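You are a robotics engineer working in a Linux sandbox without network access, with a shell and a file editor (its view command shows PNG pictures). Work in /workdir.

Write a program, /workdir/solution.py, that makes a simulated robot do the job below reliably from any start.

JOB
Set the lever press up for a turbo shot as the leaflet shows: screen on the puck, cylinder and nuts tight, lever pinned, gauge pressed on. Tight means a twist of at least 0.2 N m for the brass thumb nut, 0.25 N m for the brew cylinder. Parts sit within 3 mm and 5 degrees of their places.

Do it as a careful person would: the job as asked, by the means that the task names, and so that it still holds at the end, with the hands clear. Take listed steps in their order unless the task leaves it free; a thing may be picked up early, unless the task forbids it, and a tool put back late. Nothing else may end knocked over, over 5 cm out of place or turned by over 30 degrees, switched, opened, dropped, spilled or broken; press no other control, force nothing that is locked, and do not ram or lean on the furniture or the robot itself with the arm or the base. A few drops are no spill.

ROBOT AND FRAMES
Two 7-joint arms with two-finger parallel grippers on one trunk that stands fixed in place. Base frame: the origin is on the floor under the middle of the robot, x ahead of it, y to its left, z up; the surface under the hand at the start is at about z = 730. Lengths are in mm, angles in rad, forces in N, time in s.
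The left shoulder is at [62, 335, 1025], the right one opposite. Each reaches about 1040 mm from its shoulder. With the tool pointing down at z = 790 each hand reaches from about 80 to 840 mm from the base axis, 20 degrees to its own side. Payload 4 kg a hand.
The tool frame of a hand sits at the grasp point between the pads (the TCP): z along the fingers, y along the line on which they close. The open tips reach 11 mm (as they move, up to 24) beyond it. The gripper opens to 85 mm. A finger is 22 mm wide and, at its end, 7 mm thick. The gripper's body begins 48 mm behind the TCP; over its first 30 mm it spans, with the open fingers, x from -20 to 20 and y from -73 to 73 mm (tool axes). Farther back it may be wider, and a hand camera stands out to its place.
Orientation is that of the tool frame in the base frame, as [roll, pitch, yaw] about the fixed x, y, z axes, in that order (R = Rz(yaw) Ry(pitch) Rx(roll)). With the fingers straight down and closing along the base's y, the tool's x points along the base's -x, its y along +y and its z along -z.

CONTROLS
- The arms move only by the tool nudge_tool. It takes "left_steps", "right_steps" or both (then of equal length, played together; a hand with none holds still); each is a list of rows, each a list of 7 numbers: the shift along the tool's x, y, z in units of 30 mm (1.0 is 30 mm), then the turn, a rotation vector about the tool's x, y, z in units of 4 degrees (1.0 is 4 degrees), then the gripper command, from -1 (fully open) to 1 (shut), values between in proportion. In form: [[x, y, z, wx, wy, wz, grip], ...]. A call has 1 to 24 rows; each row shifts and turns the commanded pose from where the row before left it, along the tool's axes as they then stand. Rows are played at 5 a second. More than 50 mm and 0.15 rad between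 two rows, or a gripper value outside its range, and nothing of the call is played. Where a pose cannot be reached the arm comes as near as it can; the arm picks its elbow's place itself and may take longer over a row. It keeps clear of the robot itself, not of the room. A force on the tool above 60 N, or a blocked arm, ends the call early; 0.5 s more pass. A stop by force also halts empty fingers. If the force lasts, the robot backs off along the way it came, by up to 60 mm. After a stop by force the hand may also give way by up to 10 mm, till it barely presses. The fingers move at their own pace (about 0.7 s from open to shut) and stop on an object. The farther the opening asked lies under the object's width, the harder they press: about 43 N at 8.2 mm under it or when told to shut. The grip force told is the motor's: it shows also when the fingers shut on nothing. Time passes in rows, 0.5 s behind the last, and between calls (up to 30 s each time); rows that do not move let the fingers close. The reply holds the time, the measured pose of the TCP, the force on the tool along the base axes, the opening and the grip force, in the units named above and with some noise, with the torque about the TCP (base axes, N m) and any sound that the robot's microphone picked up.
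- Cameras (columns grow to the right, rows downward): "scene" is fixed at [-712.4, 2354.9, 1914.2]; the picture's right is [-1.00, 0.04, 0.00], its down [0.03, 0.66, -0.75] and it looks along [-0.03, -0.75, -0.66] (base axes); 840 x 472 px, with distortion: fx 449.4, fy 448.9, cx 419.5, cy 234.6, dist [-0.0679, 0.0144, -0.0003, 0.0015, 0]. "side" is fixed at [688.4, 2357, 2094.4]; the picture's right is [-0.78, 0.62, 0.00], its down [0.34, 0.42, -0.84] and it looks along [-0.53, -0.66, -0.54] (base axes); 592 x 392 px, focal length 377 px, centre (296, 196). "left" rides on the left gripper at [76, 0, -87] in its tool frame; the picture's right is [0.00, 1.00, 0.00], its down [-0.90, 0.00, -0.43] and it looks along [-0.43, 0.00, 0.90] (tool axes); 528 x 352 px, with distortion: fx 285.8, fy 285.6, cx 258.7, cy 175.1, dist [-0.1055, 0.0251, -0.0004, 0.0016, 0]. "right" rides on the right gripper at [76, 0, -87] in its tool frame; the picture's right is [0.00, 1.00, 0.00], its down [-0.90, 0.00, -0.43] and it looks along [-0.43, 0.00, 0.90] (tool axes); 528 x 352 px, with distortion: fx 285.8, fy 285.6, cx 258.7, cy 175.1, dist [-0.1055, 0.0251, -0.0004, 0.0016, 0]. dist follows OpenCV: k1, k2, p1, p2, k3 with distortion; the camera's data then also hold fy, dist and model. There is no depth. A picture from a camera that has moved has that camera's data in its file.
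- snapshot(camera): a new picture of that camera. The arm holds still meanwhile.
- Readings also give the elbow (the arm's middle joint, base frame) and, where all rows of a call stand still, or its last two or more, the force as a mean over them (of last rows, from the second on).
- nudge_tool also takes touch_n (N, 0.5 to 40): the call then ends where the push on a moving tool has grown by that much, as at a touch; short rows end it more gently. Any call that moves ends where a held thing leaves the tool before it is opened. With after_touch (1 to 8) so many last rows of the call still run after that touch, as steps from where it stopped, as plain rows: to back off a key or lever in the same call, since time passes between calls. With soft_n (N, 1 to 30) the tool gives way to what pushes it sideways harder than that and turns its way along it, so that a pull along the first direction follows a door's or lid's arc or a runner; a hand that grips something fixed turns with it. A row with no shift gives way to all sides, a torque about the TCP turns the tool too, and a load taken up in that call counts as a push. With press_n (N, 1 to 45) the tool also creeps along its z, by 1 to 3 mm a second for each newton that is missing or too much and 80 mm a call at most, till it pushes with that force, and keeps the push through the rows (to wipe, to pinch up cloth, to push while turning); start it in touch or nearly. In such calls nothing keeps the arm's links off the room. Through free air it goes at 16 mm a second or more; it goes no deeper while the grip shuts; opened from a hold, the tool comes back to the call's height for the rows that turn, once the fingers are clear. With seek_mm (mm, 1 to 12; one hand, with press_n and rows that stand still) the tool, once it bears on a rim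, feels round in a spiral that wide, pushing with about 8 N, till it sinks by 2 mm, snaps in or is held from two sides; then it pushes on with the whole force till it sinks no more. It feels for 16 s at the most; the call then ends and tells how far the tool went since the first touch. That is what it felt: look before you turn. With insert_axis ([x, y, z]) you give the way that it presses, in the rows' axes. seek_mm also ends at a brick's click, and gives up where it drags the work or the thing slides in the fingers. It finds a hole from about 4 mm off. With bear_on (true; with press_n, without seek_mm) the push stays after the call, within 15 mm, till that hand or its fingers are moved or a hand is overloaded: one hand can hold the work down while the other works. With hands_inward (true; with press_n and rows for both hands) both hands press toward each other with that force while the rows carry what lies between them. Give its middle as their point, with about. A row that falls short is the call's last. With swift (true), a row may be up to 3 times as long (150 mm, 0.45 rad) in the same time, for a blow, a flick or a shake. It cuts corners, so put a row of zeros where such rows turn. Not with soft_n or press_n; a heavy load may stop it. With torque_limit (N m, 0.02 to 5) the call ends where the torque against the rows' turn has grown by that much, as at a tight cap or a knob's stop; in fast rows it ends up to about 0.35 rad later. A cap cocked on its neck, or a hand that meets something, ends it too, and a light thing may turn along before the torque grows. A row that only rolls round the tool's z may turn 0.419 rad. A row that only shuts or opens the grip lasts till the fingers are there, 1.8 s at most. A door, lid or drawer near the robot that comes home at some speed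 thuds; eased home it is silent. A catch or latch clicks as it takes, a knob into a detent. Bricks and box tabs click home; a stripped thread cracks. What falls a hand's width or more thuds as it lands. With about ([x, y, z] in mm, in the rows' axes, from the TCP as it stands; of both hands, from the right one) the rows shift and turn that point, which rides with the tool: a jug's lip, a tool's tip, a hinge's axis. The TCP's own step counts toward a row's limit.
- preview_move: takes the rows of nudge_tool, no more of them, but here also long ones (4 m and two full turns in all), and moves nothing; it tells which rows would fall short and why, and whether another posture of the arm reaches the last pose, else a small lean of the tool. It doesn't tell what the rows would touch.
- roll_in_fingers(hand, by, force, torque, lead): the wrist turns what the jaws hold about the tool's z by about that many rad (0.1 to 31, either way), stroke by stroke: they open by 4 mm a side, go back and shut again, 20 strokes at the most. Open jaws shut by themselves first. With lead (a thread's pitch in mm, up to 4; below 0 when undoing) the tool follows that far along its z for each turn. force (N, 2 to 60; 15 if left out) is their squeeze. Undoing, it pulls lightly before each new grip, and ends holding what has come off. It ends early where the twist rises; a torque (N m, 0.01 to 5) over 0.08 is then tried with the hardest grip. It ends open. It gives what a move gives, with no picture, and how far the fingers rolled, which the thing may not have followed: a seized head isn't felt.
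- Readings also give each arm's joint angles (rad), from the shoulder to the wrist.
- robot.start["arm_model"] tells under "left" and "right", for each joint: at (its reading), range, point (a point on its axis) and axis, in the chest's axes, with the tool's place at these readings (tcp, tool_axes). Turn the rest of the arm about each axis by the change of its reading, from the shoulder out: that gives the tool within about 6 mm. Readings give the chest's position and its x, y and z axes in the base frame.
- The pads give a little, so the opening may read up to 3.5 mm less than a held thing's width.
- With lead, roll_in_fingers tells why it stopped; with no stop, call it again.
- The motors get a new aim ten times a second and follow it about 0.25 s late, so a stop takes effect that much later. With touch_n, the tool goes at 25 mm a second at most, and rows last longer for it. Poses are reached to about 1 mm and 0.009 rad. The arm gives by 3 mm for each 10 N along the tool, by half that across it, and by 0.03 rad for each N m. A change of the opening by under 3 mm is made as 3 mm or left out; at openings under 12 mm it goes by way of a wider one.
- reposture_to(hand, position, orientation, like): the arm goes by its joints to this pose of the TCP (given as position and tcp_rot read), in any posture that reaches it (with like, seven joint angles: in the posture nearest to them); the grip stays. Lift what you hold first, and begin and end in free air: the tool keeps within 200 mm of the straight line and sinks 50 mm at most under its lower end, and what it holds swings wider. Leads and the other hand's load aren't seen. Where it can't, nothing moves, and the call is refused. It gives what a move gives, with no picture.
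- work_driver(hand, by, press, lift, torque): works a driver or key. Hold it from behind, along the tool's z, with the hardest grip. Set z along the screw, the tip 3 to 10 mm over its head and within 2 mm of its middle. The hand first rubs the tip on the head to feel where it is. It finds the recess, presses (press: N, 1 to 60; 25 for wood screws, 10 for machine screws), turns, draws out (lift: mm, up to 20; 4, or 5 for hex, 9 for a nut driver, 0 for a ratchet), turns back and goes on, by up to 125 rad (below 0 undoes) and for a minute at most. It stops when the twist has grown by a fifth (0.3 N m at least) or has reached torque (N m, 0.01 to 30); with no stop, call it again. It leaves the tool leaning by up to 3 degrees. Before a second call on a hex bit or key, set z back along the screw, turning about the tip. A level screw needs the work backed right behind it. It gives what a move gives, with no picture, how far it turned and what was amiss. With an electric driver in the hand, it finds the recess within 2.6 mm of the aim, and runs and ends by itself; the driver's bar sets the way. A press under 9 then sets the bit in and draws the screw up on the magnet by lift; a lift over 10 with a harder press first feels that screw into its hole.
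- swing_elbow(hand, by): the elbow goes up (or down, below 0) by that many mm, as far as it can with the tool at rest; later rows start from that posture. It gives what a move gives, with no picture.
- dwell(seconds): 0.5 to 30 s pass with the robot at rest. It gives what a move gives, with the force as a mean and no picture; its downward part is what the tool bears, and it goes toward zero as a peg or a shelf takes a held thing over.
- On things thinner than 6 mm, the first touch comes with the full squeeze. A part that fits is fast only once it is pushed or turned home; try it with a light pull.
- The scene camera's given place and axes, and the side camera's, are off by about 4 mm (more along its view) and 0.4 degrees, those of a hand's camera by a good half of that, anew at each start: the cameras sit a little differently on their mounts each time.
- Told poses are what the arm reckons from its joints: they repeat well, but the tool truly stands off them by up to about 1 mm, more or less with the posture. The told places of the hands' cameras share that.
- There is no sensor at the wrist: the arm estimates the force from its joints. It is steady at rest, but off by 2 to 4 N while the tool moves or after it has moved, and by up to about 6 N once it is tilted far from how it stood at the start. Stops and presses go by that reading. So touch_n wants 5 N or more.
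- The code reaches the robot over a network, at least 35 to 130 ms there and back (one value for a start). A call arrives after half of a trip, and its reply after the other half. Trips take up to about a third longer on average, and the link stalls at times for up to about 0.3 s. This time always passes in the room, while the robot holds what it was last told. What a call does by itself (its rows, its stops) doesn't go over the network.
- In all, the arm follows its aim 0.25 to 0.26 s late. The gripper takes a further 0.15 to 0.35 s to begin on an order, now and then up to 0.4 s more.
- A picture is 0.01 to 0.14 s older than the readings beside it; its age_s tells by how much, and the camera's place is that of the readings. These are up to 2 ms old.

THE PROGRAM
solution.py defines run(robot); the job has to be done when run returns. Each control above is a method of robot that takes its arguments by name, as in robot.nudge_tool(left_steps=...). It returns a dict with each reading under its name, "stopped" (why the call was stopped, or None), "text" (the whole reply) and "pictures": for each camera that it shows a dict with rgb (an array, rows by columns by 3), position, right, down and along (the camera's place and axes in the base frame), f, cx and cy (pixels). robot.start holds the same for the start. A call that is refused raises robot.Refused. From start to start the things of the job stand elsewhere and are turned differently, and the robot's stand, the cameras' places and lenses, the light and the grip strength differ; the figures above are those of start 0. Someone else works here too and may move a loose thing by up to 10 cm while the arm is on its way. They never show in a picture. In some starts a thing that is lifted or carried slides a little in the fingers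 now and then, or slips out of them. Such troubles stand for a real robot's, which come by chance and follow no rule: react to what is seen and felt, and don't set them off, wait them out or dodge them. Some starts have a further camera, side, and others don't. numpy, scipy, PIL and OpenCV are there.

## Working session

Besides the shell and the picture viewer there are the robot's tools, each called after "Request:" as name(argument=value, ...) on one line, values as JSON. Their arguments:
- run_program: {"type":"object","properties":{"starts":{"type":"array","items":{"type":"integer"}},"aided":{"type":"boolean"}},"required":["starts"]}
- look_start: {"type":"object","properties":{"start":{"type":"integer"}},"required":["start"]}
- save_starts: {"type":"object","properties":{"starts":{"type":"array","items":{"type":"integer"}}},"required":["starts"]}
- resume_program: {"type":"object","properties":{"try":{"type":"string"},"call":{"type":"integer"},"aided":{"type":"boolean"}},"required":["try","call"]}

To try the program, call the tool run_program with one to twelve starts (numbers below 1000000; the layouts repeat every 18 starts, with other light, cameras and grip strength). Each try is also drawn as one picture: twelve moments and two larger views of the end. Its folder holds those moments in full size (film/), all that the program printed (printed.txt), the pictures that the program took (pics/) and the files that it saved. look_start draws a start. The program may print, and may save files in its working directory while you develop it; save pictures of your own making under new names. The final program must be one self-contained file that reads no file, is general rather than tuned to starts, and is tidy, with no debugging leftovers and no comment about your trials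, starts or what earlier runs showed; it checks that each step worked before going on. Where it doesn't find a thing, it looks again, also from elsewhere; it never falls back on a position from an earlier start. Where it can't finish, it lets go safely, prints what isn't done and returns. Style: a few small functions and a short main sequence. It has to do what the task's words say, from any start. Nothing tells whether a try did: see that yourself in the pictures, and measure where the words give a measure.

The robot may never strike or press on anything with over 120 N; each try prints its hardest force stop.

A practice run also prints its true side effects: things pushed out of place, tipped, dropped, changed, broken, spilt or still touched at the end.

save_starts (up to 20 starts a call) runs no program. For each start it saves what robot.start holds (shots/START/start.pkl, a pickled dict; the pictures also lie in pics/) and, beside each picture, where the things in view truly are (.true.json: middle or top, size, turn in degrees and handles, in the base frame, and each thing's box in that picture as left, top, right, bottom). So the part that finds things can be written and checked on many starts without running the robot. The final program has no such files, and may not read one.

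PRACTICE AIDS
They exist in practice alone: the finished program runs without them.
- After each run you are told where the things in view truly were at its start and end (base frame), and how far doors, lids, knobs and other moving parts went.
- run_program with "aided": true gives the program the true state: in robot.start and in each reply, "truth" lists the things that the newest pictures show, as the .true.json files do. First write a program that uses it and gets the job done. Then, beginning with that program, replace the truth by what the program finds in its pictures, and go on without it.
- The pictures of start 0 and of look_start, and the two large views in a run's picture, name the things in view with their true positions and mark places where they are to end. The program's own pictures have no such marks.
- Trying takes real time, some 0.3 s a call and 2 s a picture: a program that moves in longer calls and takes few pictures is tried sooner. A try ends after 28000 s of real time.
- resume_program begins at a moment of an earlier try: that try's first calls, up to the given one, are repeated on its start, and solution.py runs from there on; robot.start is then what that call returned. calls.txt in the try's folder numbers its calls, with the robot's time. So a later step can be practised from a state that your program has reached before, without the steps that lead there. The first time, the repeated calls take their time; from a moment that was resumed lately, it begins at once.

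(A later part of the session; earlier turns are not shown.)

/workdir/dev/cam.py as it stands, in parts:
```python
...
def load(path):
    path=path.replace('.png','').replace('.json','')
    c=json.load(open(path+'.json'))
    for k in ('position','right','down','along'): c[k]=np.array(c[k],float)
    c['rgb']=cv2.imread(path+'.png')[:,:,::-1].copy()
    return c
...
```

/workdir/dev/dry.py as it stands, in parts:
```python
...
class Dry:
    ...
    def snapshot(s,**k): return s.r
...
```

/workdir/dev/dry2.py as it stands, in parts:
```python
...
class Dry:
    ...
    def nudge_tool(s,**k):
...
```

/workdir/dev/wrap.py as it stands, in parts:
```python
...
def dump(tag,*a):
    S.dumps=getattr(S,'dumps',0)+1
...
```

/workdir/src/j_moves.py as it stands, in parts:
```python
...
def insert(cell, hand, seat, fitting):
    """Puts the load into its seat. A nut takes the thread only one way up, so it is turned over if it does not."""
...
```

View /workdir/runs/053_start201/film.png

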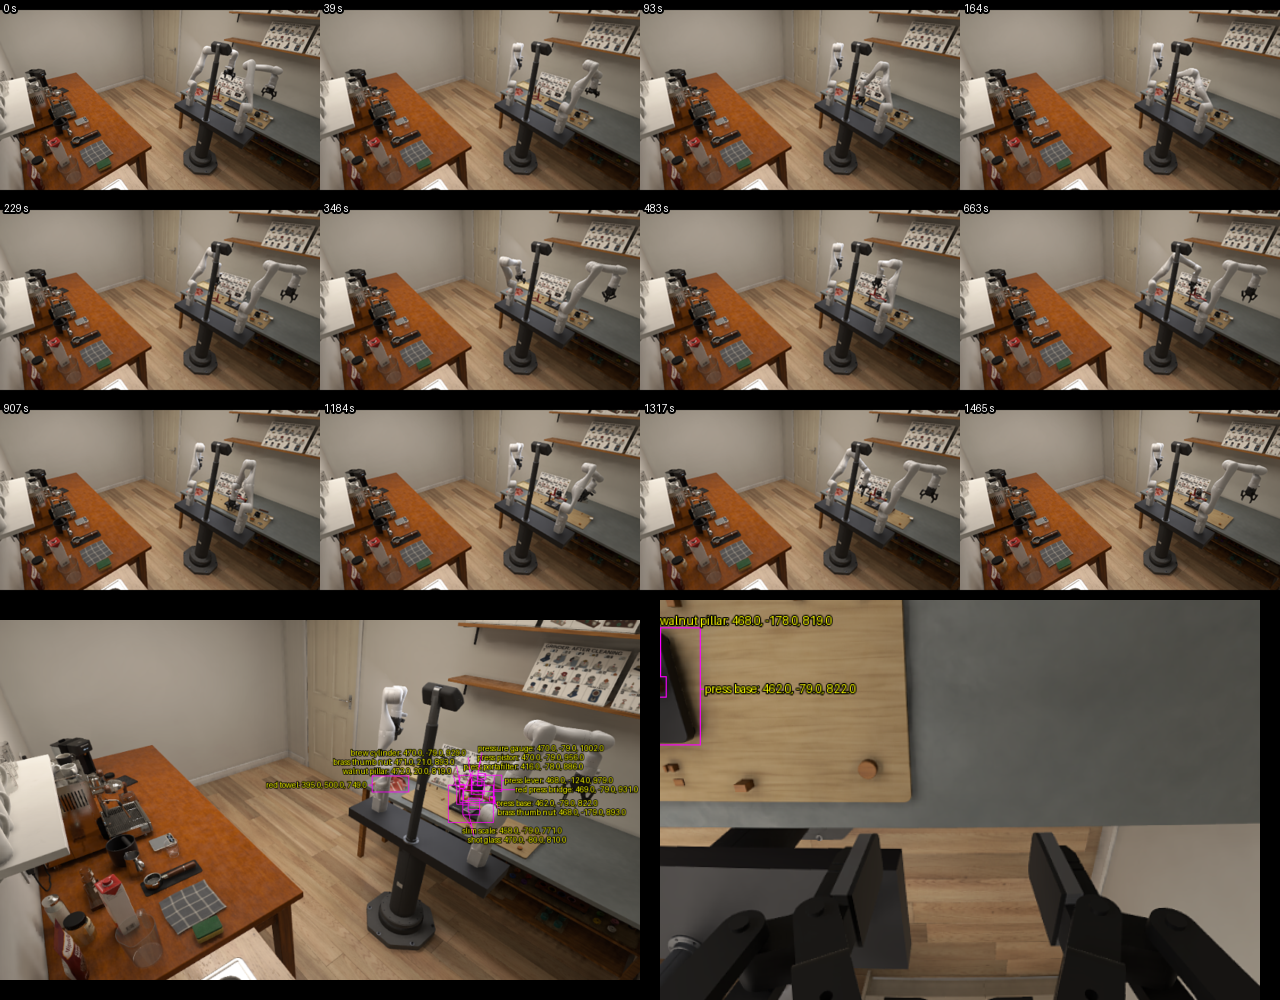

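```bash
cd /workdir && cat > /tmp/last.py <<'E'
import sys,glob,cv2,numpy as np
ims=[]
for d in sorted(glob.glob(f'/workdir/runs/{sys.argv[1]}_*')):
    f=sorted(glob.glob(d+'/pics/*.png'))[-1];im=cv2.imread(f);cv2.putText(im,d.split('start')[1]+' '+f.split('/')[-1],(3,16),0,.6,(0,255,255),2);ims.append(im)
while len(ims)%3: ims.append(0*ims[0])
cv2.imwrite('/workdir/v/a.png',np.vstack([np.hstack(ims[i:i+3]) for i in range(0,len(ims),3)]))
E
python3 /tmp/last.py 053; ls runs/053_start200/pics | tr '\n' ' ' | cut -c1-1500; cat runs/053_start200/pics/$(ls runs/053_start200/pics | grep json | tail -1) | head -c 600
```

```text
000_left.json 000_left.png 000_right.json 000_right.png 000_scene.json 000_scene.png 000_side.json 000_side.png 006_left.json 006_left.png 008_left.json 008_left.png 011_left.json 011_left.png 013_left.json 013_left.png 015_left.json 015_left.png 018_left.json 018_left.png 023_right.json 023_right.png 025_right.json 025_right.png 028_right.json 028_right.png 030_right.json 030_right.png 032_right.json 032_right.png 035_right.json 035_right.png 041_left.json 041_left.png 043_left.json 043_left.png 051_left.json 051_left.png 058_left.json 058_left.png 066_left.json 066_left.png 068_left.json 068_left.png 077_left.json 077_left.png 083_left.json 083_left.png 086_left.json 086_left.png 089_left.json 089_left.png 096_left.json 096_left.png 103_left.json 103_left.png 106_left.json 106_left.png 109_left.json 109_left.png 116_left.json 116_left.png 123_left.json 123_left.png 127_left.json 127_left.png 130_left.json 130_left.png 136_left.json 136_left.png 142_left.json 142_left.png 147_left.json 147_left.png 149_left.json 149_left.png 155_left.json 155_left.png 161_left.json 161_left.png 164_left.json 164_left.png 241_left.json 241_left.png 244_left.json 244_left.png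 246_left.json 246_left.png 253_left.json 253_left.png 258_left.json 258_left.png 261_right.json 261_right.png 300_right.json 300_right.png 304_right.json 304_right.png 306_right.json 306_right.png 312_right.json 312_right.png 318_right.json 318_right.png 321_right.json 321_right.png 323_right.json 323_right.png 329_right.
{"position": [558.2, -94.5, 1150.5], "right": [0.0038, -1.0, -0.0015], "down": [-0.8637, -0.0041, 0.5041], "along": [-0.5041, -0.0006, -0.8637], "f": 285.8, "cx": 258.7, "cy": 175.1, "fy": 285.6, "dist": [-0.1055, 0.0251, -0.0004, 0.0016, 0], "model": "radial", "age_s": 0.057}
```

View /workdir/v/a.png

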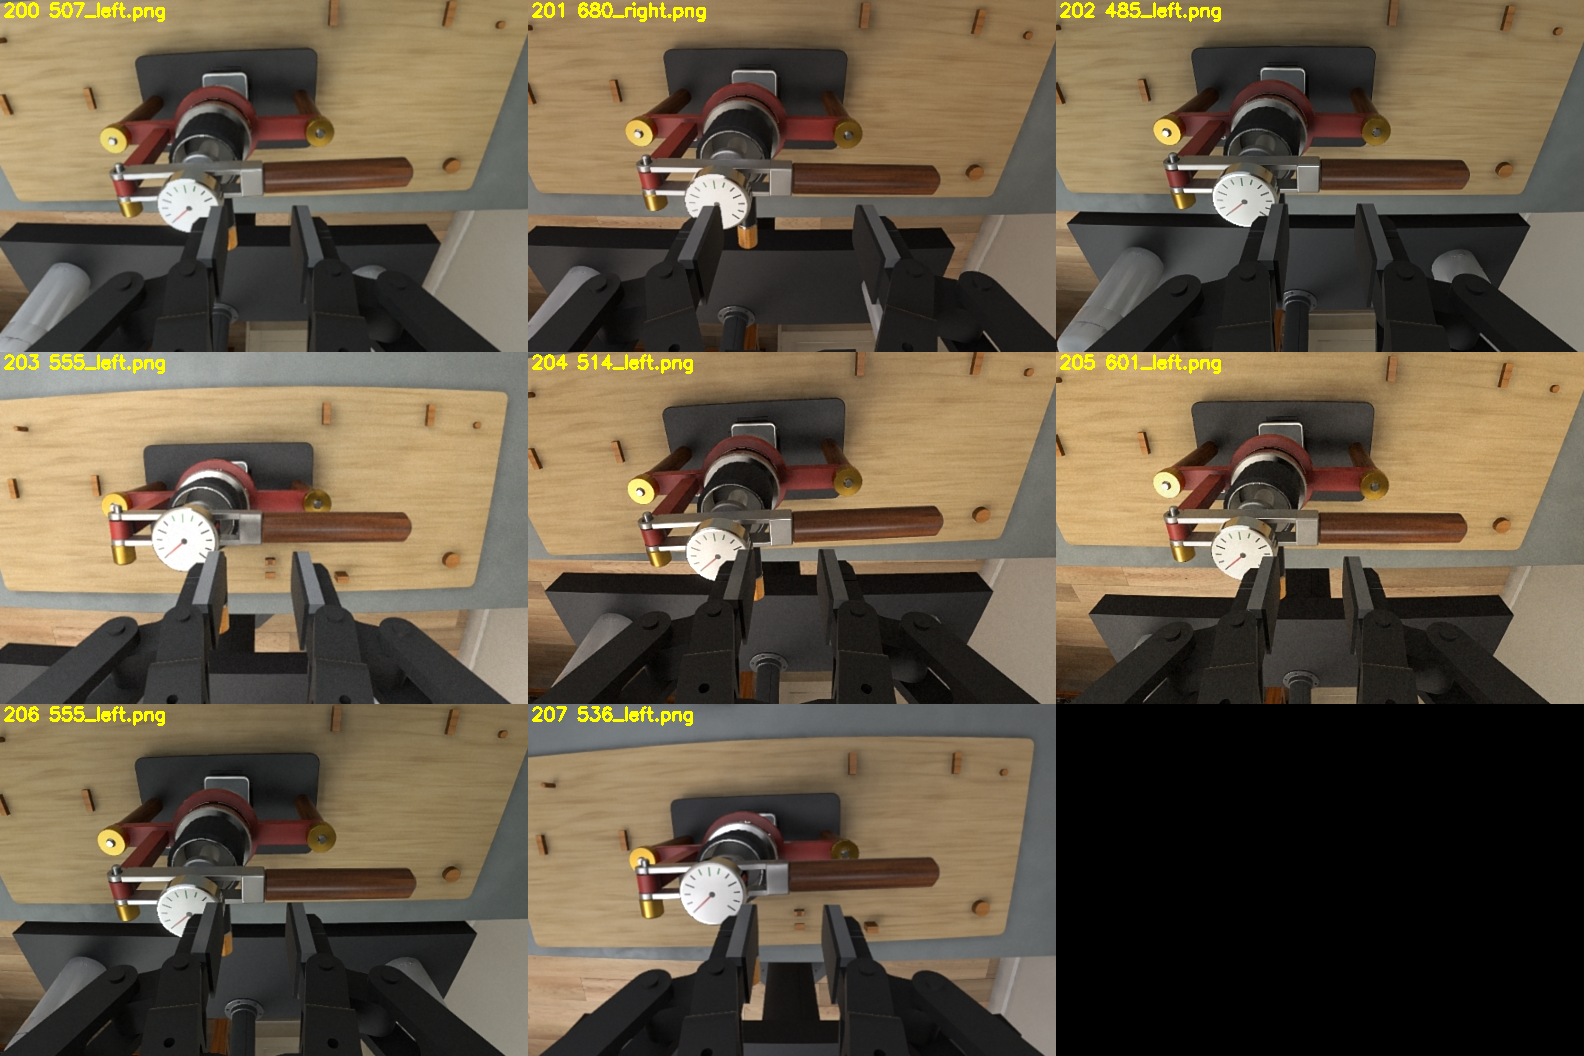

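```bash
cd /workdir && cat > /tmp/scr.py <<'E'
import sys,glob,cv2,json,numpy as np
ims=[]
for d in sorted(glob.glob(f'/workdir/runs/{sys.argv[1]}_*')):
    R=[]
    for f in sorted(glob.glob(d+'/pics/*.json')):
        if 'true' in f or '000_' in f: continue
        j=json.load(open(f));a,dn,p=(np.array(j[k]) for k in('along','down','position'))
        z=.902*a-.431*dn;x=-.431*a-.902*dn;R.append((f,p-76*x+87.5*z,z,j))
    # the press axis: where the cylinder was screwed (tool vertical, z about 1000)
    C=[r for r in R if 995<r[1][2]<1010 and r[2][2]<-.995]
    c=np.median([r[1][:2] for r in C],axis=0)
    S=[r for r in R if 968<r[1][2]<990 and np.linalg.norm(r[1][:2]-c)<30]
    f,t,_,j=S[-1];v=np.r_[c,905]-j['position'];u=j['f']*np.array([v@j['right'],v@j['down']])/(v@j['along'])+[j['cx'],j['cy']]
    im=cv2.imread(f[:-4]+'png');im=cv2.resize(cv2.getRectSubPix(im,(200,200),tuple(map(float,u))),(390,390),interpolation=cv2.INTER_CUBIC)
    cv2.putText(im,d.split('start')[1]+' '+f.split('/')[-1][:-5],(3,16),0,.6,(0,255,255),2);ims.append(im)
while len(ims)%4: ims.append(0*ims[0])
cv2.imwrite('/workdir/v/a.png',np.vstack([np.hstack(ims[i:i+4]) for i in range(0,len(ims),4)]))
E
python3 /tmp/scr.py 053
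```

```text
(no output)
```

View /workdir/v/a.png

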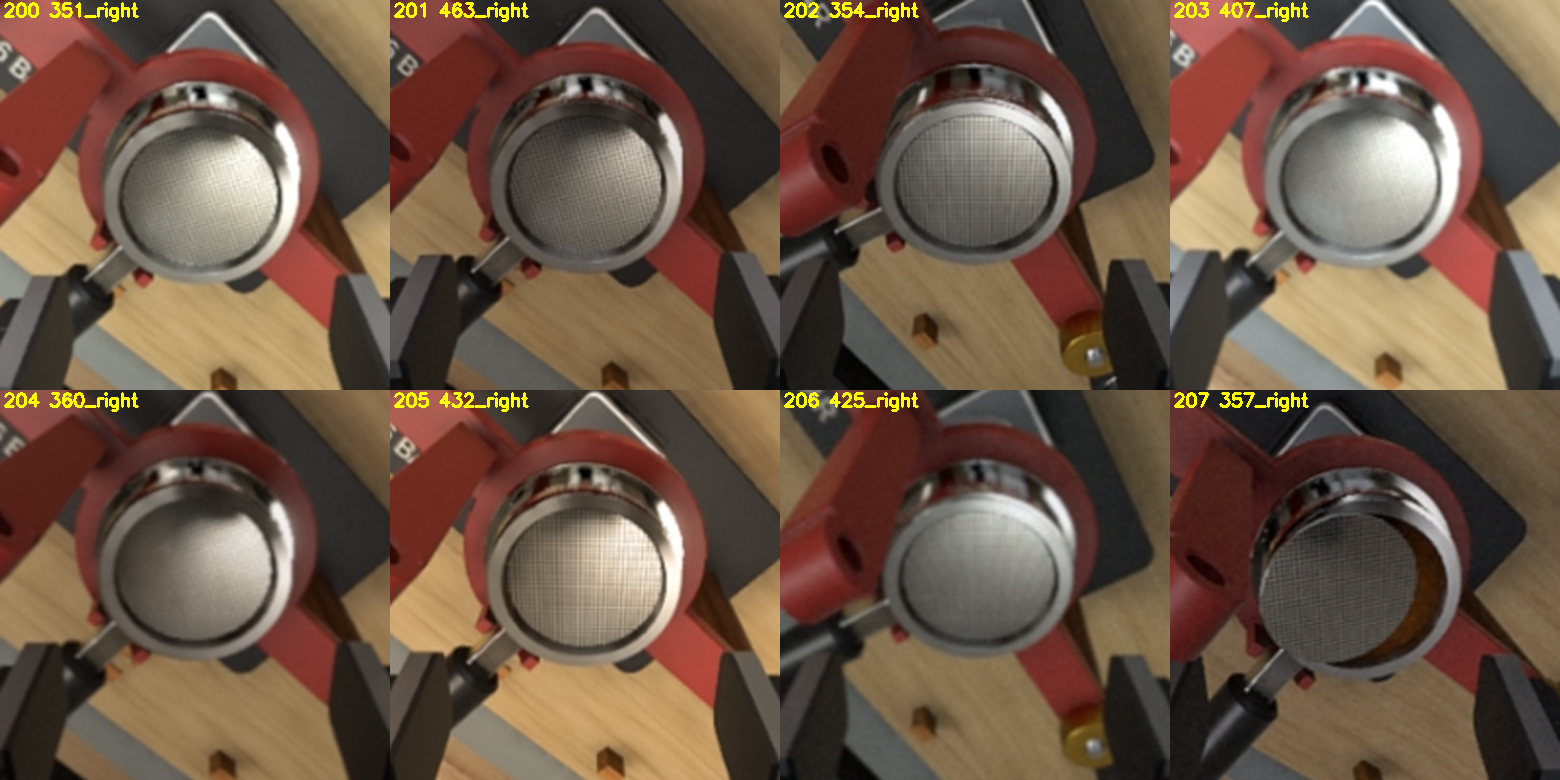

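```bash
cd /workdir && cat > /tmp/seq.py <<'E'
import sys,glob,cv2,numpy as np
d,a,b=sys.argv[1],int(sys.argv[2]),int(sys.argv[3]);ims=[]
for f in sorted(glob.glob(f'/workdir/runs/{d}/pics/*.png')):
    if a<=int(f.split('/')[-1][:3])<=b:
        im=cv2.imread(f);im=(255*(im/255.)**.7).astype(np.uint8);cv2.putText(im,f.split('/')[-1],(3,16),0,.6,(0,255,255),2);ims.append(im)
while len(ims)%3: ims.append(0*ims[0])
cv2.imwrite('/workdir/v/a.png',np.vstack([np.hstack(ims[i:i+3]) for i in range(0,len(ims),3)]))
E
python3 /tmp/seq.py 053_start207 345 420; ls runs/053_start207/pics | grep png | awk -F_ '$1>320 && $1<440' | tr '\n' ' '; sed -n 300,345p runs/053_start207/calls.txt | tr '\n' ';'
```

```text
321_right.png 324_right.png 327_right.png 333_right.png 338_right.png 342_right.png 344_right.png 351_right.png 357_right.png 361_right.png 363_right.png 369_right.png 374_right.png 378_left.png 400_left.png 405_left.png 407_left.png 413_left.png 418_left.png 422_right.png 424_right.png 427_right.png 429_right.png 435_right.png 300 706.6 s snapshot;301 709.2 s nudge_tool;302 709.3 s snapshot;303 710.4 s nudge_tool;304 713.8 s nudge_tool;305 715.5 s nudge_tool;306 716.9 s nudge_tool;307 721.4 s nudge_tool;308 721.5 s snapshot;309 723.9 s nudge_tool;310 726.3 s nudge_tool;311 743.7 s nudge_tool;312 745.3 s nudge_tool;313 746.8 s nudge_tool;314 746.9 s snapshot;315 751.4 s nudge_tool;316 754.7 s nudge_tool;317 754.7 s snapshot;318 757.4 s nudge_tool;319 757.4 s snapshot;320 758.5 s nudge_tool;321 761.9 s nudge_tool;322 764.0 s nudge_tool;323 765.4 s nudge_tool;324 769.4 s nudge_tool;325 769.4 s snapshot;326 772.2 s nudge_tool;327 774.8 s nudge_tool;328 776.0 s nudge_tool;329 777.4 s nudge_tool;330 777.5 s snapshot;331 781.9 s nudge_tool;332 784.1 s reposture_to;333 788.5 s nudge_tool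;334 788.5 s snapshot;335 789.8 s nudge_tool;336 793.2 s nudge_tool;337 795.9 s nudge_tool;338 798.1 s nudge_tool;339 802.6 s nudge_tool;340 804.5 s nudge_tool;341 808.9 s nudge_tool;342 810.8 s nudge_tool;343 815.4 s nudge_tool;344 817.1 s nudge_tool;345 821.0 s nudge_tool;
```

View /workdir/v/a.png

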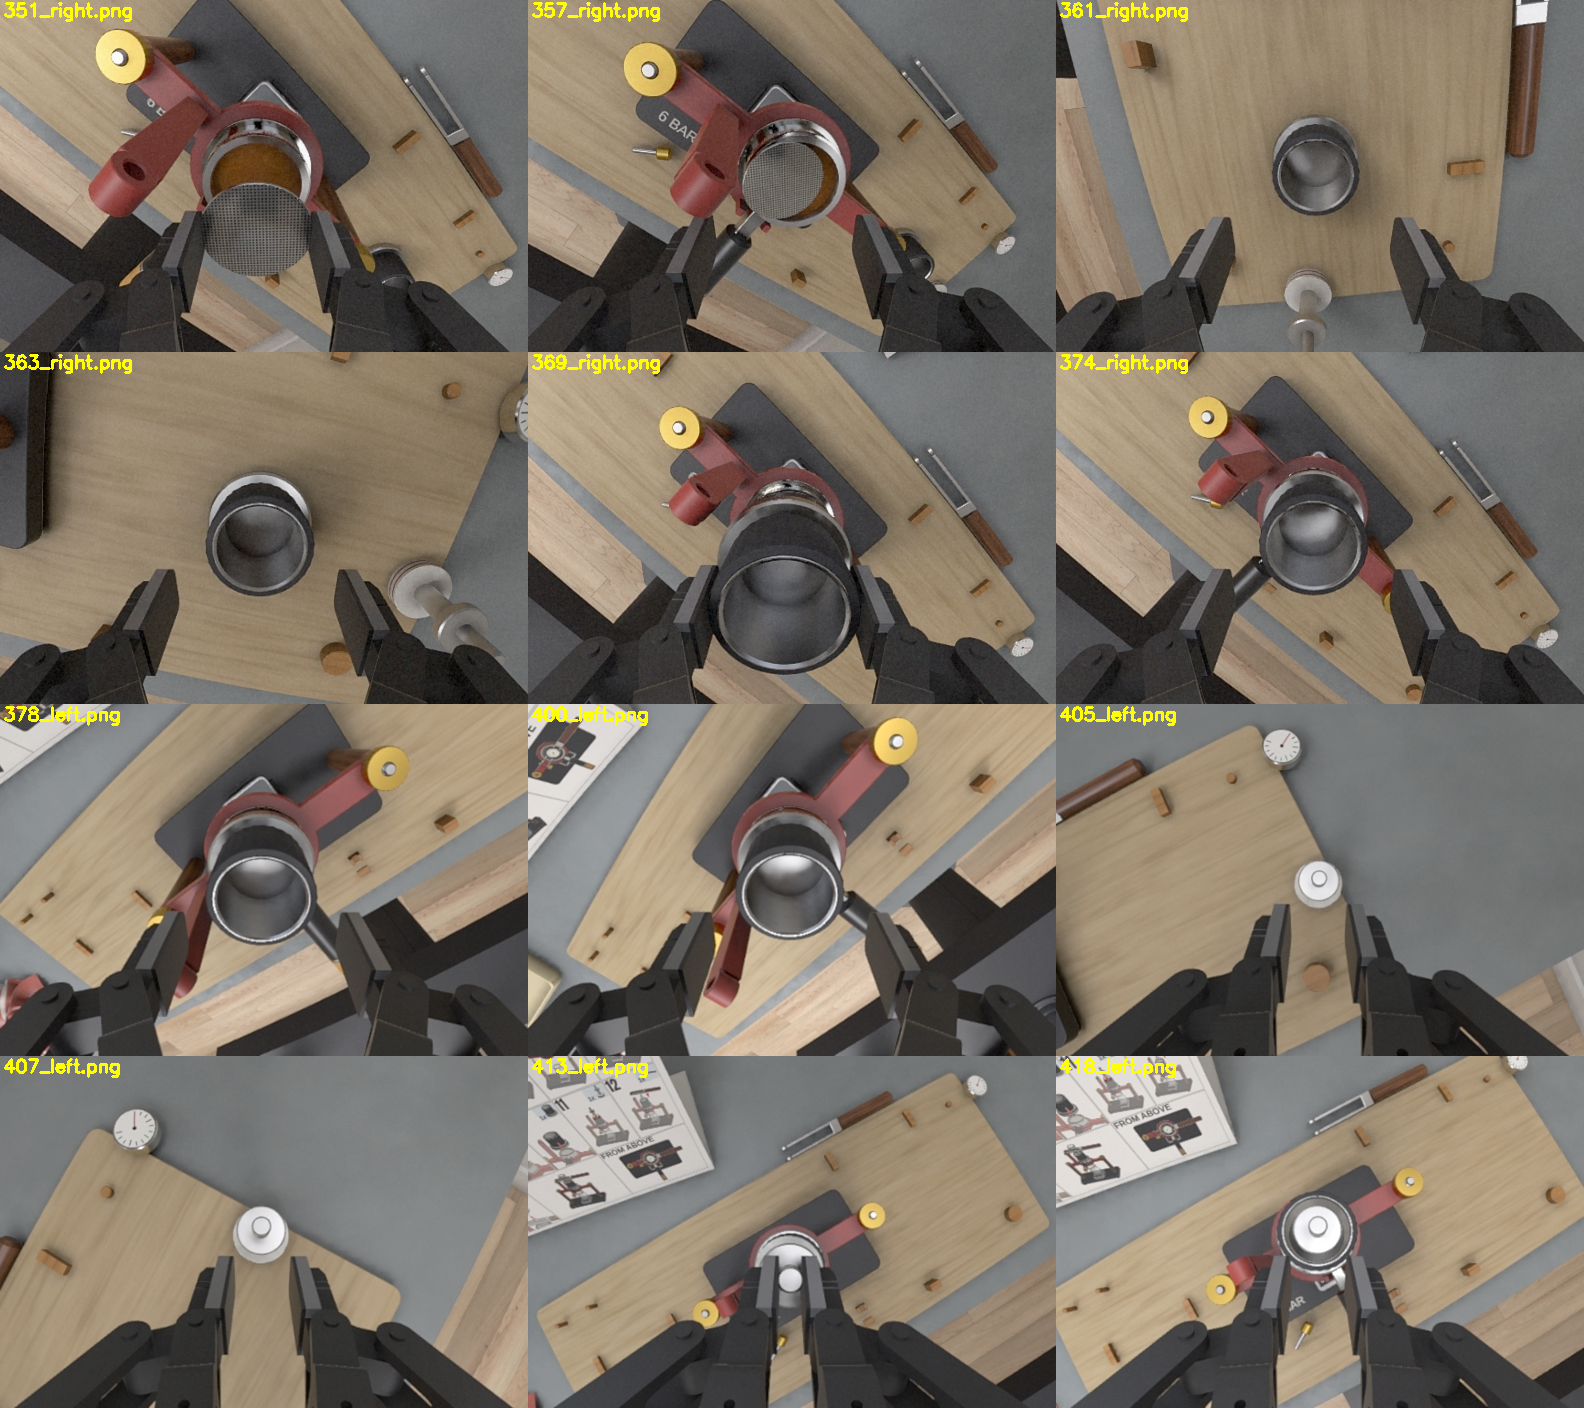

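```bash
cd /workdir; ls -ld --time-style=full-iso runs/053* | awk '{print $7,$9}'; for f in runs/04[2-9]*/log.txt; do awk '/install screen/{p=1} /install cylinder/{p=0} p' $f | grep -E "examine|load m|advance|push|misfit|Off|Trouble" | cut -c10-110 | sed 's/e=([^)]*) t[0-9/]*$//' | tr '\n' '|' | cut -c1-330; echo; done | grep -v '^$'
```

```text
09:49:48.388806743 runs/053_start200
09:59:47.260832003 runs/053_start201
09:49:23.020805673 runs/053_start202
09:51:51.220811924 runs/053_start203
09:51:54.624812068 runs/053_start204
09:56:49.572824508 runs/053_start205
09:52:51.016814446 runs/053_start206
09:52:56.968814697 runs/053_start207
the screen is not as it was thought to lie.|examine screen m=0.56 d=0.5/0.0 |load m=0.40 d= [-0.3  0.  -0. ] [-0.   0.1  0. ] |advance left=-0.6 xyz [ 0.5 -0.3 -0.6] F [ 1. -0.  1.]|misfit screen 0.3mm 0.2deg m=0.66 [0.2 0.  0.2] seat |
the screen is not as it was thought to lie.|examine screen m=0.52 d=0.5/0.0 |load m=0.38 d= [-0.2  0.1 -0. ] [-0.   0.1  0. ] |advance left=-1.0 xyz [ 0.6  0.4 -1. ] F [0. 2. 6.]|misfit screen 1.0mm 0.7deg m=0.67 [-0.2  0.8  0.5] seat |
examine screen m=0.61 d=1.3/0.0 |load m=0.48 d= [-0.2 -0.  -0. ] [-0.   0.1  0. ] |advance left=1.7 xyz [-0.8  0.5  1.7] F [ 1. -2.  3.]|misfit screen 0.5mm 1.3deg m=0.64 [0.3 0.1 0.4] seat |
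examine screen m=0.58 d=1.5/0.0 |load m=0.47 d= [ 0.4 -0.2  0.1] [ 0.2 -0.  -0. ] |advance left=-0.8 xyz [-0.1  0.1 -0.8] F [-1.  1.  0.]|misfit screen 0.4mm 0.2deg m=0.67 [ 0.3  0.2 -0.1] seat |
examine screen m=0.56 d=1.1/0.0 |load m=0.37 d= [-0.1 -0.   0. ] [ 0.1  0.2 -0. ] |advance left=-1.2 xyz [-0.1  0.3 -1.2] F [-1. -2.  6.]|misfit screen 0.4mm 0.4deg m=0.67 [-0.2  0.2  0.3] seat |
examine screen m=0.58 d=1.9/0.0 |load m=0.47 d= [-0.2  0.1  0. ] [-0.1  0.2  0. ] |advance left=-0.4 xyz [ 0.6  0.1 -0.4] F [ 3. -2.  1.]|misfit screen 0.6mm 0.9deg m=0.64 [0.1 0.2 0.5] seat |
the screen is not as it was thought to lie.|examine screen m=0.55 d=0.2/0.0 |load m=0.36 d= [-0.3  0.  -0.1] [-0.   0.1 -0. ] |advance left=0.4 xyz [-0.   0.1  0.4] F [ 0. -1.  2.]|misfit screen 1.0mm 0.7deg m=0.58 [0.6 0.7 0.4] seat |
examine screen m=0.67 d=0.4/0.0 |load m=0.46 d= [-0.6 -0.1 -0.2] [ 0.1 -0.5 -0. ] |advance left=0.8 xyz [0.4 0.2 0.8] F [ 0. -2.  0.]|misfit screen 0.6mm 0.9deg m=0.66 [-0.2 -0.5  0.3] seat |
the screen is not as it was thought to lie.|examine screen m=0.54 d=0.5/0.0 |load m=0.45 d= [-0.3 -0.1 -0. ] [ 0.1  0.1 -0. ] |advance left=-0.4 xyz [ 0.5  0.5 -0.4] F [1. 0. 2.]|misfit screen 0.6mm 1.4deg m=0.68 [ 0.5  0.4 -0.1] seat |
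examine screen m=0.57 d=1.6/0.0 |load m=0.41 d= [-0.6  0.2 -0.2] [-0.1 -0.2 -0. ] |advance left=-0.4 xyz [ 0.6  0.5 -0.4] F [-1.  2.  1.]|misfit screen 0.6mm 0.2deg m=0.67 [ 0.  -0.6  0.1] seat |
examine screen m=0.58 d=0.5/0.0 |load m=0.35 d= [-0.2  0.2  0.1] [-0.1  0.5  0. ] |advance left=0.1 xyz [0.8 0.1 0.1] F [-1. -1.  2.]|misfit screen 0.5mm 0.9deg m=0.69 [ 0.  -0.5  0. ] seat |
examine screen m=0.60 d=1.6/0.0 |load m=0.44 d= [-0.1  0.1  0.2] [-0.1  0.6  0. ] |advance left=-0.6 xyz [ 0.8  0.4 -0.6] F [1. 1. 7.]|misfit screen 0.7mm 0.6deg m=0.68 [-0.2 -0.1  0.7] seat |
examine screen m=0.62 d=1.0/0.0 |load m=0.45 d= [-0.3  0.   0.1] [-0.   0.6  0. ] |advance left=-0.1 xyz [ 0.7  0.4 -0.1] F [-0.  2.  2.]|misfit screen 0.8mm 1.3deg m=0.70 [-0.4 -0.1  0.7] seat |
examine screen m=0.59 d=0.9/0.0 |load m=0.39 d= [-0.1 -0.  -0.2] [-0.  -0.6 -0. ] |advance left=-1.4 xyz [-0.4 -0.5 -1.4] F [-0. -1.  2.]|misfit screen 0.4mm 0.3deg m=0.67 [0.2 0.2 0.2] seat |
examine screen m=0.64 d=1.4/0.0 |load m=0.47 d= [-0.4  0.   0. ] [-0.   0.3 -0. ] |advance left=-1.2 xyz [ 0.3  0.1 -1.2] F [-2. -1.  6.]|misfit screen 0.3mm 1.2deg m=0.70 [0.1 0.2 0.2] seat |
examine screen m=0.56 d=2.0/0.0 |load m=0.43 d= [-0.1  0.   0.1] [ 0.   0.4 -0. ] |advance left=-1.4 xyz [ 0.2  0.7 -1.4] F [-1. -1.  1.]|misfit screen 0.5mm 0.6deg m=0.69 [-0.1 -0.   0.5] seat |
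examine screen m=0.57 d=1.1/0.0 |load m=0.39 d= [-0.3  0.  -0. ] [-0.   0.1 -0. ] |advance left=-0.3 xyz [ 0.1  0.3 -0.3] F [-3.  0.  4.]|misfit screen 1.4mm 2.4deg m=0.58 [1.2 0.1 0.7] seat |
examine screen m=0.58 d=0.9/0.0 |load m=0.43 d= [-0.5  0.1  0. ] [-0.1  0.4  0. ] |advance left=-1.0 xyz [ 0.4 -0.1 -1. ] F [-2. -3.  0.]|misfit screen 1.0mm 0.9deg m=0.70 [0.6 0.8 0.1] seat |
examine screen m=0.62 d=0.6/0.0 |load m=0.42 d= [-0.3  0.   0. ] [0.  0.3 0. ] |advance left=-0.3 xyz [ 0.  -0.  -0.3] F [ 1. -1.  0.]|misfit screen 1.5mm 3.7deg m=0.51 [ 0.5 -1.3  0.4] seat |
examine screen m=0.66 d=1.8/0.0 |load m=0.47 d= [ 0.2 -0.  -0.1] [-0.  -0.6  0. ] |advance left=-0.6 xyz [-0.1  0.1 -0.6] F [ 0. -0.  2.]|misfit screen 0.6mm 1.5deg m=0.68 [-0.   0.4  0.4] seat |
the screen is not as it was thought to lie.|examine screen m=0.51 d=0.4/0.0 |load m=0.38 d= [-0.3 -0.  -0.1] [0.1 0.  0. ] |advance left=-0.7 xyz [-0.   0.5 -0.7] F [-1.  0. -1.]|misfit screen 1.3mm 1.3deg m=0.63 [-0.6  0.9  0.6] seat |
examine screen m=0.65 d=0.4/0.0 |load m=0.45 d= [-0.4  0.  -0. ] [0.1 0.2 0. ] |advance left=-0.7 xyz [-0.  -0.3 -0.7] F [-1. -0. -1.]|misfit screen 0.7mm 0.9deg m=0.70 [ 0.5 -0.4  0.1] seat |
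examine screen m=0.59 d=1.4/0.0 |load m=0.45 d= [-0.1  0.   0.1] [ 0.   0.2 -0. ] |advance left=-1.5 xyz [ 0.1  0.1 -1.5] F [-1. -3.  2.]|misfit screen 0.7mm 0.8deg m=0.70 [ 0.4  0.5 -0.2] seat |
```

```bash
cd /workdir && for s in 200 201 202 203 204 205 206 207; do python3 - $s <<'E'
import sys
L=[l.split() for l in open(f'/workdir/runs/053_start{sys.argv[1]}/calls.txt') if l[0].isdigit()]
print(sys.argv[1],[(int(b[0]),round(float(b[1])-float(a[1]))) for a,b in zip(L,L[1:]) if float(b[1])-float(a[1])>11 and b[3]=='nudge_tool'])
E
done; for n in 344 351 357; do cat runs/053_start207/pics/${n}_right.json; echo; done; python3 - <<'E'
import cv2,numpy as np
ims=[cv2.resize(cv2.imread(f'/workdir/runs/053_start207/pics/{n}_right.png')[90:330,130:400],None,fx=2.2,fy=2.2,interpolation=cv2.INTER_CUBIC) for n in (344,351,357)]
cv2.imwrite('/workdir/v/a.png',(255*(np.hstack(ims)/255.)**.7).astype(np.uint8))
E
```

```text
200 [(31, 33), (43, 17), (97, 24), (370, 14)]
201 [(31, 35), (43, 17), (44, 17), (122, 34), (160, 33), (168, 34), (301, 11), (491, 16), (550, 33)]
202 [(31, 35), (43, 17)]
203 [(31, 33), (43, 17), (421, 15)]
204 [(31, 33), (43, 17), (279, 18), (376, 14)]
205 [(31, 34), (43, 17), (94, 17), (103, 22), (104, 17), (114, 18), (449, 14), (466, 14)]
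206 [(31, 35), (43, 17), (77, 18), (333, 31)]
207 [(31, 35), (43, 17), (311, 17), (374, 14), (379, 13), (394, 14)]
{"position": [515.7, -307.3, 906.6], "right": [-0.0011, -1.0, -0.0056], "down": [-0.9023, -0.0014, 0.4311], "along": [-0.4311, 0.0055, -0.9023], "f": 285.8, "cx": 258.7, "cy": 175.1, "fy": 285.6, "dist": [-0.1055, 0.0251, -0.0004, 0.0016, 0], "model": "radial", "age_s": 0.018}
{"position": [603.9, 111.6, 1055.9], "right": [0.726, -0.6876, -0.0055], "down": [-0.62, -0.6581, 0.4272], "along": [-0.2974, -0.3068, -0.9041], "f": 285.8, "cx": 258.7, "cy": 175.1, "fy": 285.6, "dist": [-0.1055, 0.0251, -0.0004, 0.0016, 0], "model": "radial", "age_s": 0.019}
{"position": [585.8, 127.1, 1062.2], "right": [0.6727, -0.7264, 0.141], "down": [-0.7103, -0.5805, 0.398], "along": [-0.2073, -0.368, -0.9064], "f": 285.8, "cx": 258.7, "cy": 175.1, "fy": 285.6, "dist": [-0.1055, 0.0251, -0.0004, 0.0016, 0], "model": "radial", "age_s": 0.036}
```

View /workdir/v/a.png

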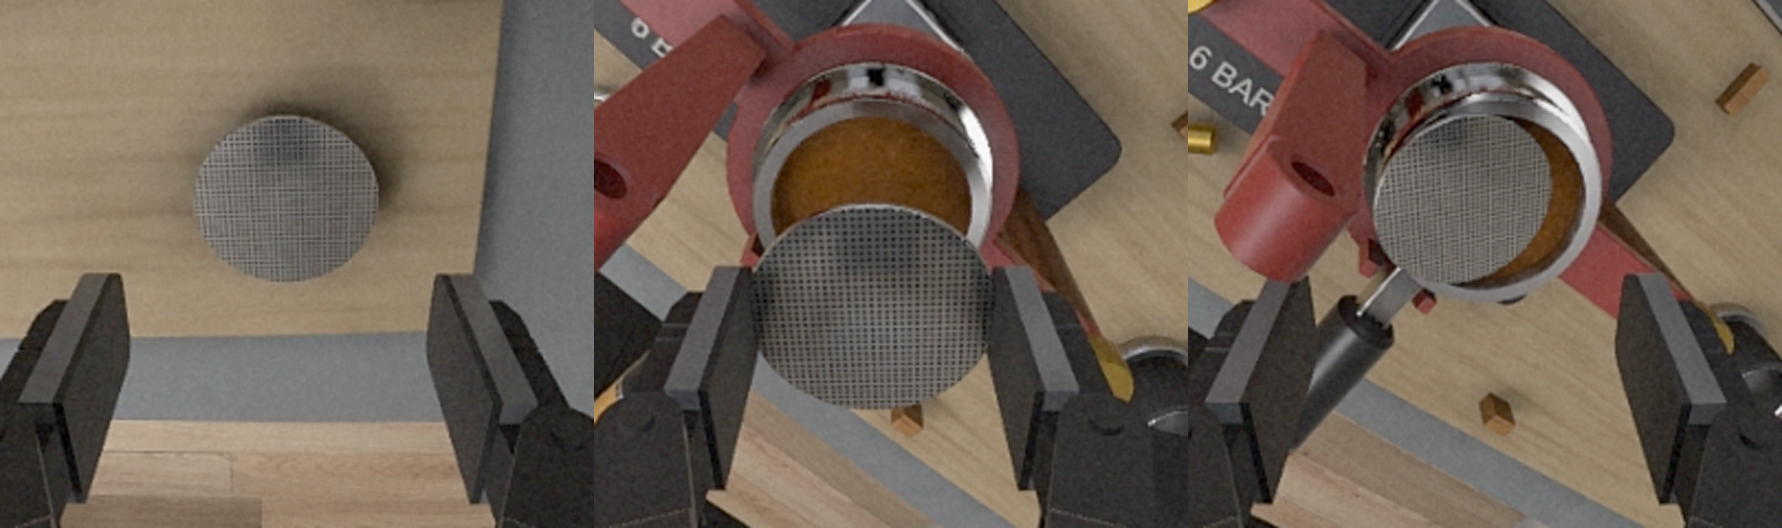

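```bash
cd /workdir && cp solution.py dev/cand_053_copy.py && cat > solution.py <<'E'
import sys,pickle; sys.path.insert(0,'/workdir/dev')
import numpy as np
from scipy.spatial.transform import Rotation
def run(robot):
    s=robot.start;pickle.dump({k:v for k,v in s.items()},open('start.pkl','wb'))
    def show(r): print(r.get('stopped'),{k:r[k] for k in('right_position','right_tcp_rot','right_force','right_ft_torque','right_opening')},[(t['name'],t['centre'],t['tilt']) for t in r.get('truth') or [] if 'screen' in t['name'] or 'basket' in t['name']])
    show(s);print(s.get('text','')[:300])
    R=Rotation.from_euler('xyz',s['right_tcp_rot']).as_matrix();g=[0,0,0,0,0,0,1]
    r=robot.nudge_tool(right_steps=[g]*3,press_n=8,seek_mm=4,insert_axis=(R.T@[0,0,-1]).tolist());show(r);print(r['text'][:500])
    r=robot.nudge_tool(right_steps=[[0,0,0,0,0,0,-.43]]);r=robot.nudge_tool(right_steps=[[0,0,-.42,0,0,0,-.43]]*4)
    r=robot.snapshot(camera='right');print([(t['name'],t['centre'],t['tilt']) for t in r.get('truth') or []])
E
```

```text
(no output)
```

Request:
resume_program(try="053_start207", call=310, aided=true)

```text
start 207: the program ran to its end; ended at 747 s after 4 calls; force stops 0; side effects: none; picture: runs/054_start207/film.png
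truly, at the start (base frame, mm): press base middle [545.0, 57.0, 822.0], turned -88.0 degrees; slim scale middle [414.0, 235.0, 747.0], turned -65.0 degrees; shot glass middle [448.0, 363.0, 771.0], turned 149.0 degrees; walnut pillar middle [635.0, 436.0, 795.0], turned -88.0 degrees; walnut pillar middle [637.0, 374.0, 795.0], turned -88.0 degrees; red press bridge middle [549.0, 338.0, 805.0], turned -88.0 degrees; press portafilter middle [478.0, -120.0, 762.0], turned -88.0 degrees; tamped basket middle [414.0, -231.0, 752.0], turned 172.0 degrees; small puck screen middle [441.0, -308.0, 753.0], turned -88.0 degrees; press piston middle [520.0, -347.0, 783.0], turned 172.0 degrees; press lever middle [712.0, -122.0, 741.0], turned -88.0 degrees; hinge pin middle [443.0, 137.0, 748.0], turned 33.0 degrees; brass thumb nut middle [450.0, 439.0, 747.0], turned 80.0 degrees; brass thumb nut middle [382.0, 141.0, 747.0], turned -115.0 degrees; brew cylinder middle [538.0, -215.0, 768.0], turned -88.0 degrees; pressure gauge middle [661.0, -370.0, 742.0], turned 86.0 degrees
truly, at the end (base frame, mm): press base middle [545.0, 57.0, 822.0], turned -88.0 degrees; slim scale middle [540.0, 57.0, 771.0], turned -88.0 degrees; shot glass middle [553.0, 58.0, 810.0], turned 136.0 degrees; walnut pillar middle [557.0, -43.0, 819.0], turned -146.0 degrees; walnut pillar middle [550.0, 158.0, 819.0], turned -146.0 degrees; red press bridge middle [553.0, 58.0, 931.0], turned -88.0 degrees; press portafilter middle [500.0, 55.0, 886.0], turned -87.0 degrees; tamped basket middle [554.0, 57.0, 898.0], turned -158.0 degrees; small puck screen middle [549.0, 63.0, 910.0], turned -42.0 degrees; press piston middle [520.0, -347.0, 783.0], turned 172.0 degrees; press lever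 middle [712.0, -122.0, 741.0], turned -88.0 degrees; hinge pin middle [443.0, 137.0, 748.0], turned 33.0 degrees; brass thumb nut middle [557.0, -42.0, 893.0], turned 5.0 degrees; brass thumb nut middle [550.0, 157.0, 893.0], turned -161.0 degrees; brew cylinder middle [538.0, -215.0, 768.0], turned -88.0 degrees; pressure gauge middle [661.0, -370.0, 742.0], turned 86.0 degrees
stopped in row 8 (right hand): the force on the tool changed by as much as was asked; the commanded pose now lies on the row's line, as far along as the tool got {'right_position': [553.1, 63.8, 944.4], 'right_tcp_rot': [3.138, -0.031, 0.817], 'right_force': [-1.4, 1.8, 9.8], 'right_ft_torque': [-0.41, -0.24, 0.24], 'right_opening': 49.1} [('tamped basket', [554.0, 58.0, 898.0], 0), ('small puck screen', [554.0, 64.0, 927.0], 2)]
t: 726.3
left_position: [417.5, 559.8, 1078.6]
left_tcp_rot: [3.138, -0.002, 0.005]
left_force: [0.2, -0.2, -0.3]
left_ft_torque: [0.15, 0.01, -0.15]
left_opening: 41.2
left_grip_force: 0.0
left_joint angles: [-0.836, 0.3, -0.365, 1.419, 0.103, 1.442, 0.468]
left_elbow: [138.0, 424.9, 1426.8]
right_
None {'right_position': [549.2, 62.9, 927.3], 'right_tcp_rot': [-3.135, -0.007, 0.811], 'right_force': [-1.5, 4.2, 5.8], 'right_ft_torque': [-0.09, 0.35, 0.25], 'right_opening': 49.1} [('tamped basket', [555.0, 58.0, 898.0], 0), ('small puck screen', [549.0, 63.0, 910.0], 0)]
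t: 743.6
left_position: [418.7, 560.1, 1078.4]
left_tcp_rot: [3.138, -0.002, 0.005]
left_force: [1.0, 0.8, 0.8]
left_mean force: [1.04, 0.74, 0.79]
left_ft_torque: [0.11, 0.07, -0.06]
left_opening: 41.2
left_grip_force: 0.1
left_joint angles: [-0.836, 0.3, -0.365, 1.419, 0.103, 1.442, 0.468]
left_elbow: [138.0, 424.9, 1426.8]
right_position: [549.2, 62.9, 927.3]
right_tcp_rot: [-3.135, -0.007, 0.811]
right_force: [-1.5, 4.2, 5.8]
right_mean force: [0.82, 0.3, 6.66]
right_ft_torque: [-0.09, 0.35,
[('press base', [545.0, 57.0, 822.0], 0), ('slim scale', [540.0, 57.0, 771.0], 0), ('shot glass', [553.0, 58.0, 810.0], 0), ('walnut pillar', [557.0, -43.0, 819.0], 0), ('walnut pillar', [550.0, 158.0, 819.0], 0), ('red press bridge', [553.0, 58.0, 931.0], 0), ('press portafilter', [500.0, 55.0, 886.0], 0), ('tamped basket', [554.0, 57.0, 898.0], 0), ('small puck screen', [549.0, 63.0, 910.0], 12), ('press piston', [520.0, -347.0, 783.0], 0), ('press lever', [712.0, -122.0, 741.0], 158), ('hinge pin', [443.0, 137.0, 748.0], 0), ('brass thumb nut', [557.0, -42.0, 893.0], 0), ('brass thumb nut', [550.0, 157.0, 893.0], 0), ('brew cylinder', [538.0, -215.0, 768.0], 0), ('pressure gauge', [661.0, -370.0, 742.0], 5)]
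```

```bash
cd /workdir && cp dev/cand_053.py solution.py; cat runs/054_start207/printed.txt
```

```text
stopped in row 8 (right hand): the force on the tool changed by as much as was asked; the commanded pose now lies on the row's line, as far along as the tool got {'right_position': [553.1, 63.8, 944.4], 'right_tcp_rot': [3.138, -0.031, 0.817], 'right_force': [-1.4, 1.8, 9.8], 'right_ft_torque': [-0.41, -0.24, 0.24], 'right_opening': 49.1} [('tamped basket', [554.0, 58.0, 898.0], 0), ('small puck screen', [554.0, 64.0, 927.0], 2)]
t: 726.3
left_position: [417.5, 559.8, 1078.6]
left_tcp_rot: [3.138, -0.002, 0.005]
left_force: [0.2, -0.2, -0.3]
left_ft_torque: [0.15, 0.01, -0.15]
left_opening: 41.2
left_grip_force: 0.0
left_joint angles: [-0.836, 0.3, -0.365, 1.419, 0.103, 1.442, 0.468]
left_elbow: [138.0, 424.9, 1426.8]
right_
None {'right_position': [549.2, 62.9, 927.3], 'right_tcp_rot': [-3.135, -0.007, 0.811], 'right_force': [-1.5, 4.2, 5.8], 'right_ft_torque': [-0.09, 0.35, 0.25], 'right_opening': 49.1} [('tamped basket', [555.0, 58.0, 898.0], 0), ('small puck screen', [549.0, 63.0, 910.0], 0)]
t: 743.6
left_position: [418.7, 560.1, 1078.4]
left_tcp_rot: [3.138, -0.002, 0.005]
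left_force: [1.0, 0.8, 0.8]
left_mean force: [1.04, 0.74, 0.79]
left_ft_torque: [0.11, 0.07, -0.06]
left_opening: 41.2
left_grip_force: 0.1
left_joint angles: [-0.836, 0.3, -0.365, 1.419, 0.103, 1.442, 0.468]
left_elbow: [138.0, 424.9, 1426.8]
right_position: [549.2, 62.9, 927.3]
right_tcp_rot: [-3.135, -0.007, 0.811]
right_force: [-1.5, 4.2, 5.8]
right_mean force: [0.82, 0.3, 6.66]
right_ft_torque: [-0.09, 0.35,
[('press base', [545.0, 57.0, 822.0], 0), ('slim scale', [540.0, 57.0, 771.0], 0), ('shot glass', [553.0, 58.0, 810.0], 0), ('walnut pillar', [557.0, -43.0, 819.0], 0), ('walnut pillar', [550.0, 158.0, 819.0], 0), ('red press bridge', [553.0, 58.0, 931.0], 0), ('press portafilter', [500.0, 55.0, 886.0], 0), ('tamped basket', [554.0, 57.0, 898.0], 0), ('small puck screen', [549.0, 63.0, 910.0], 12), ('press piston', [520.0, -347.0, 783.0], 0), ('press lever', [712.0, -122.0, 741.0], 158), ('hinge pin', [443.0, 137.0, 748.0], 0), ('brass thumb nut', [557.0, -42.0, 893.0], 0), ('brass thumb nut', [550.0, 157.0, 893.0], 0), ('brew cylinder', [538.0, -215.0, 768.0], 0), ('pressure gauge', [661.0, -370.0, 742.0], 5)]
```

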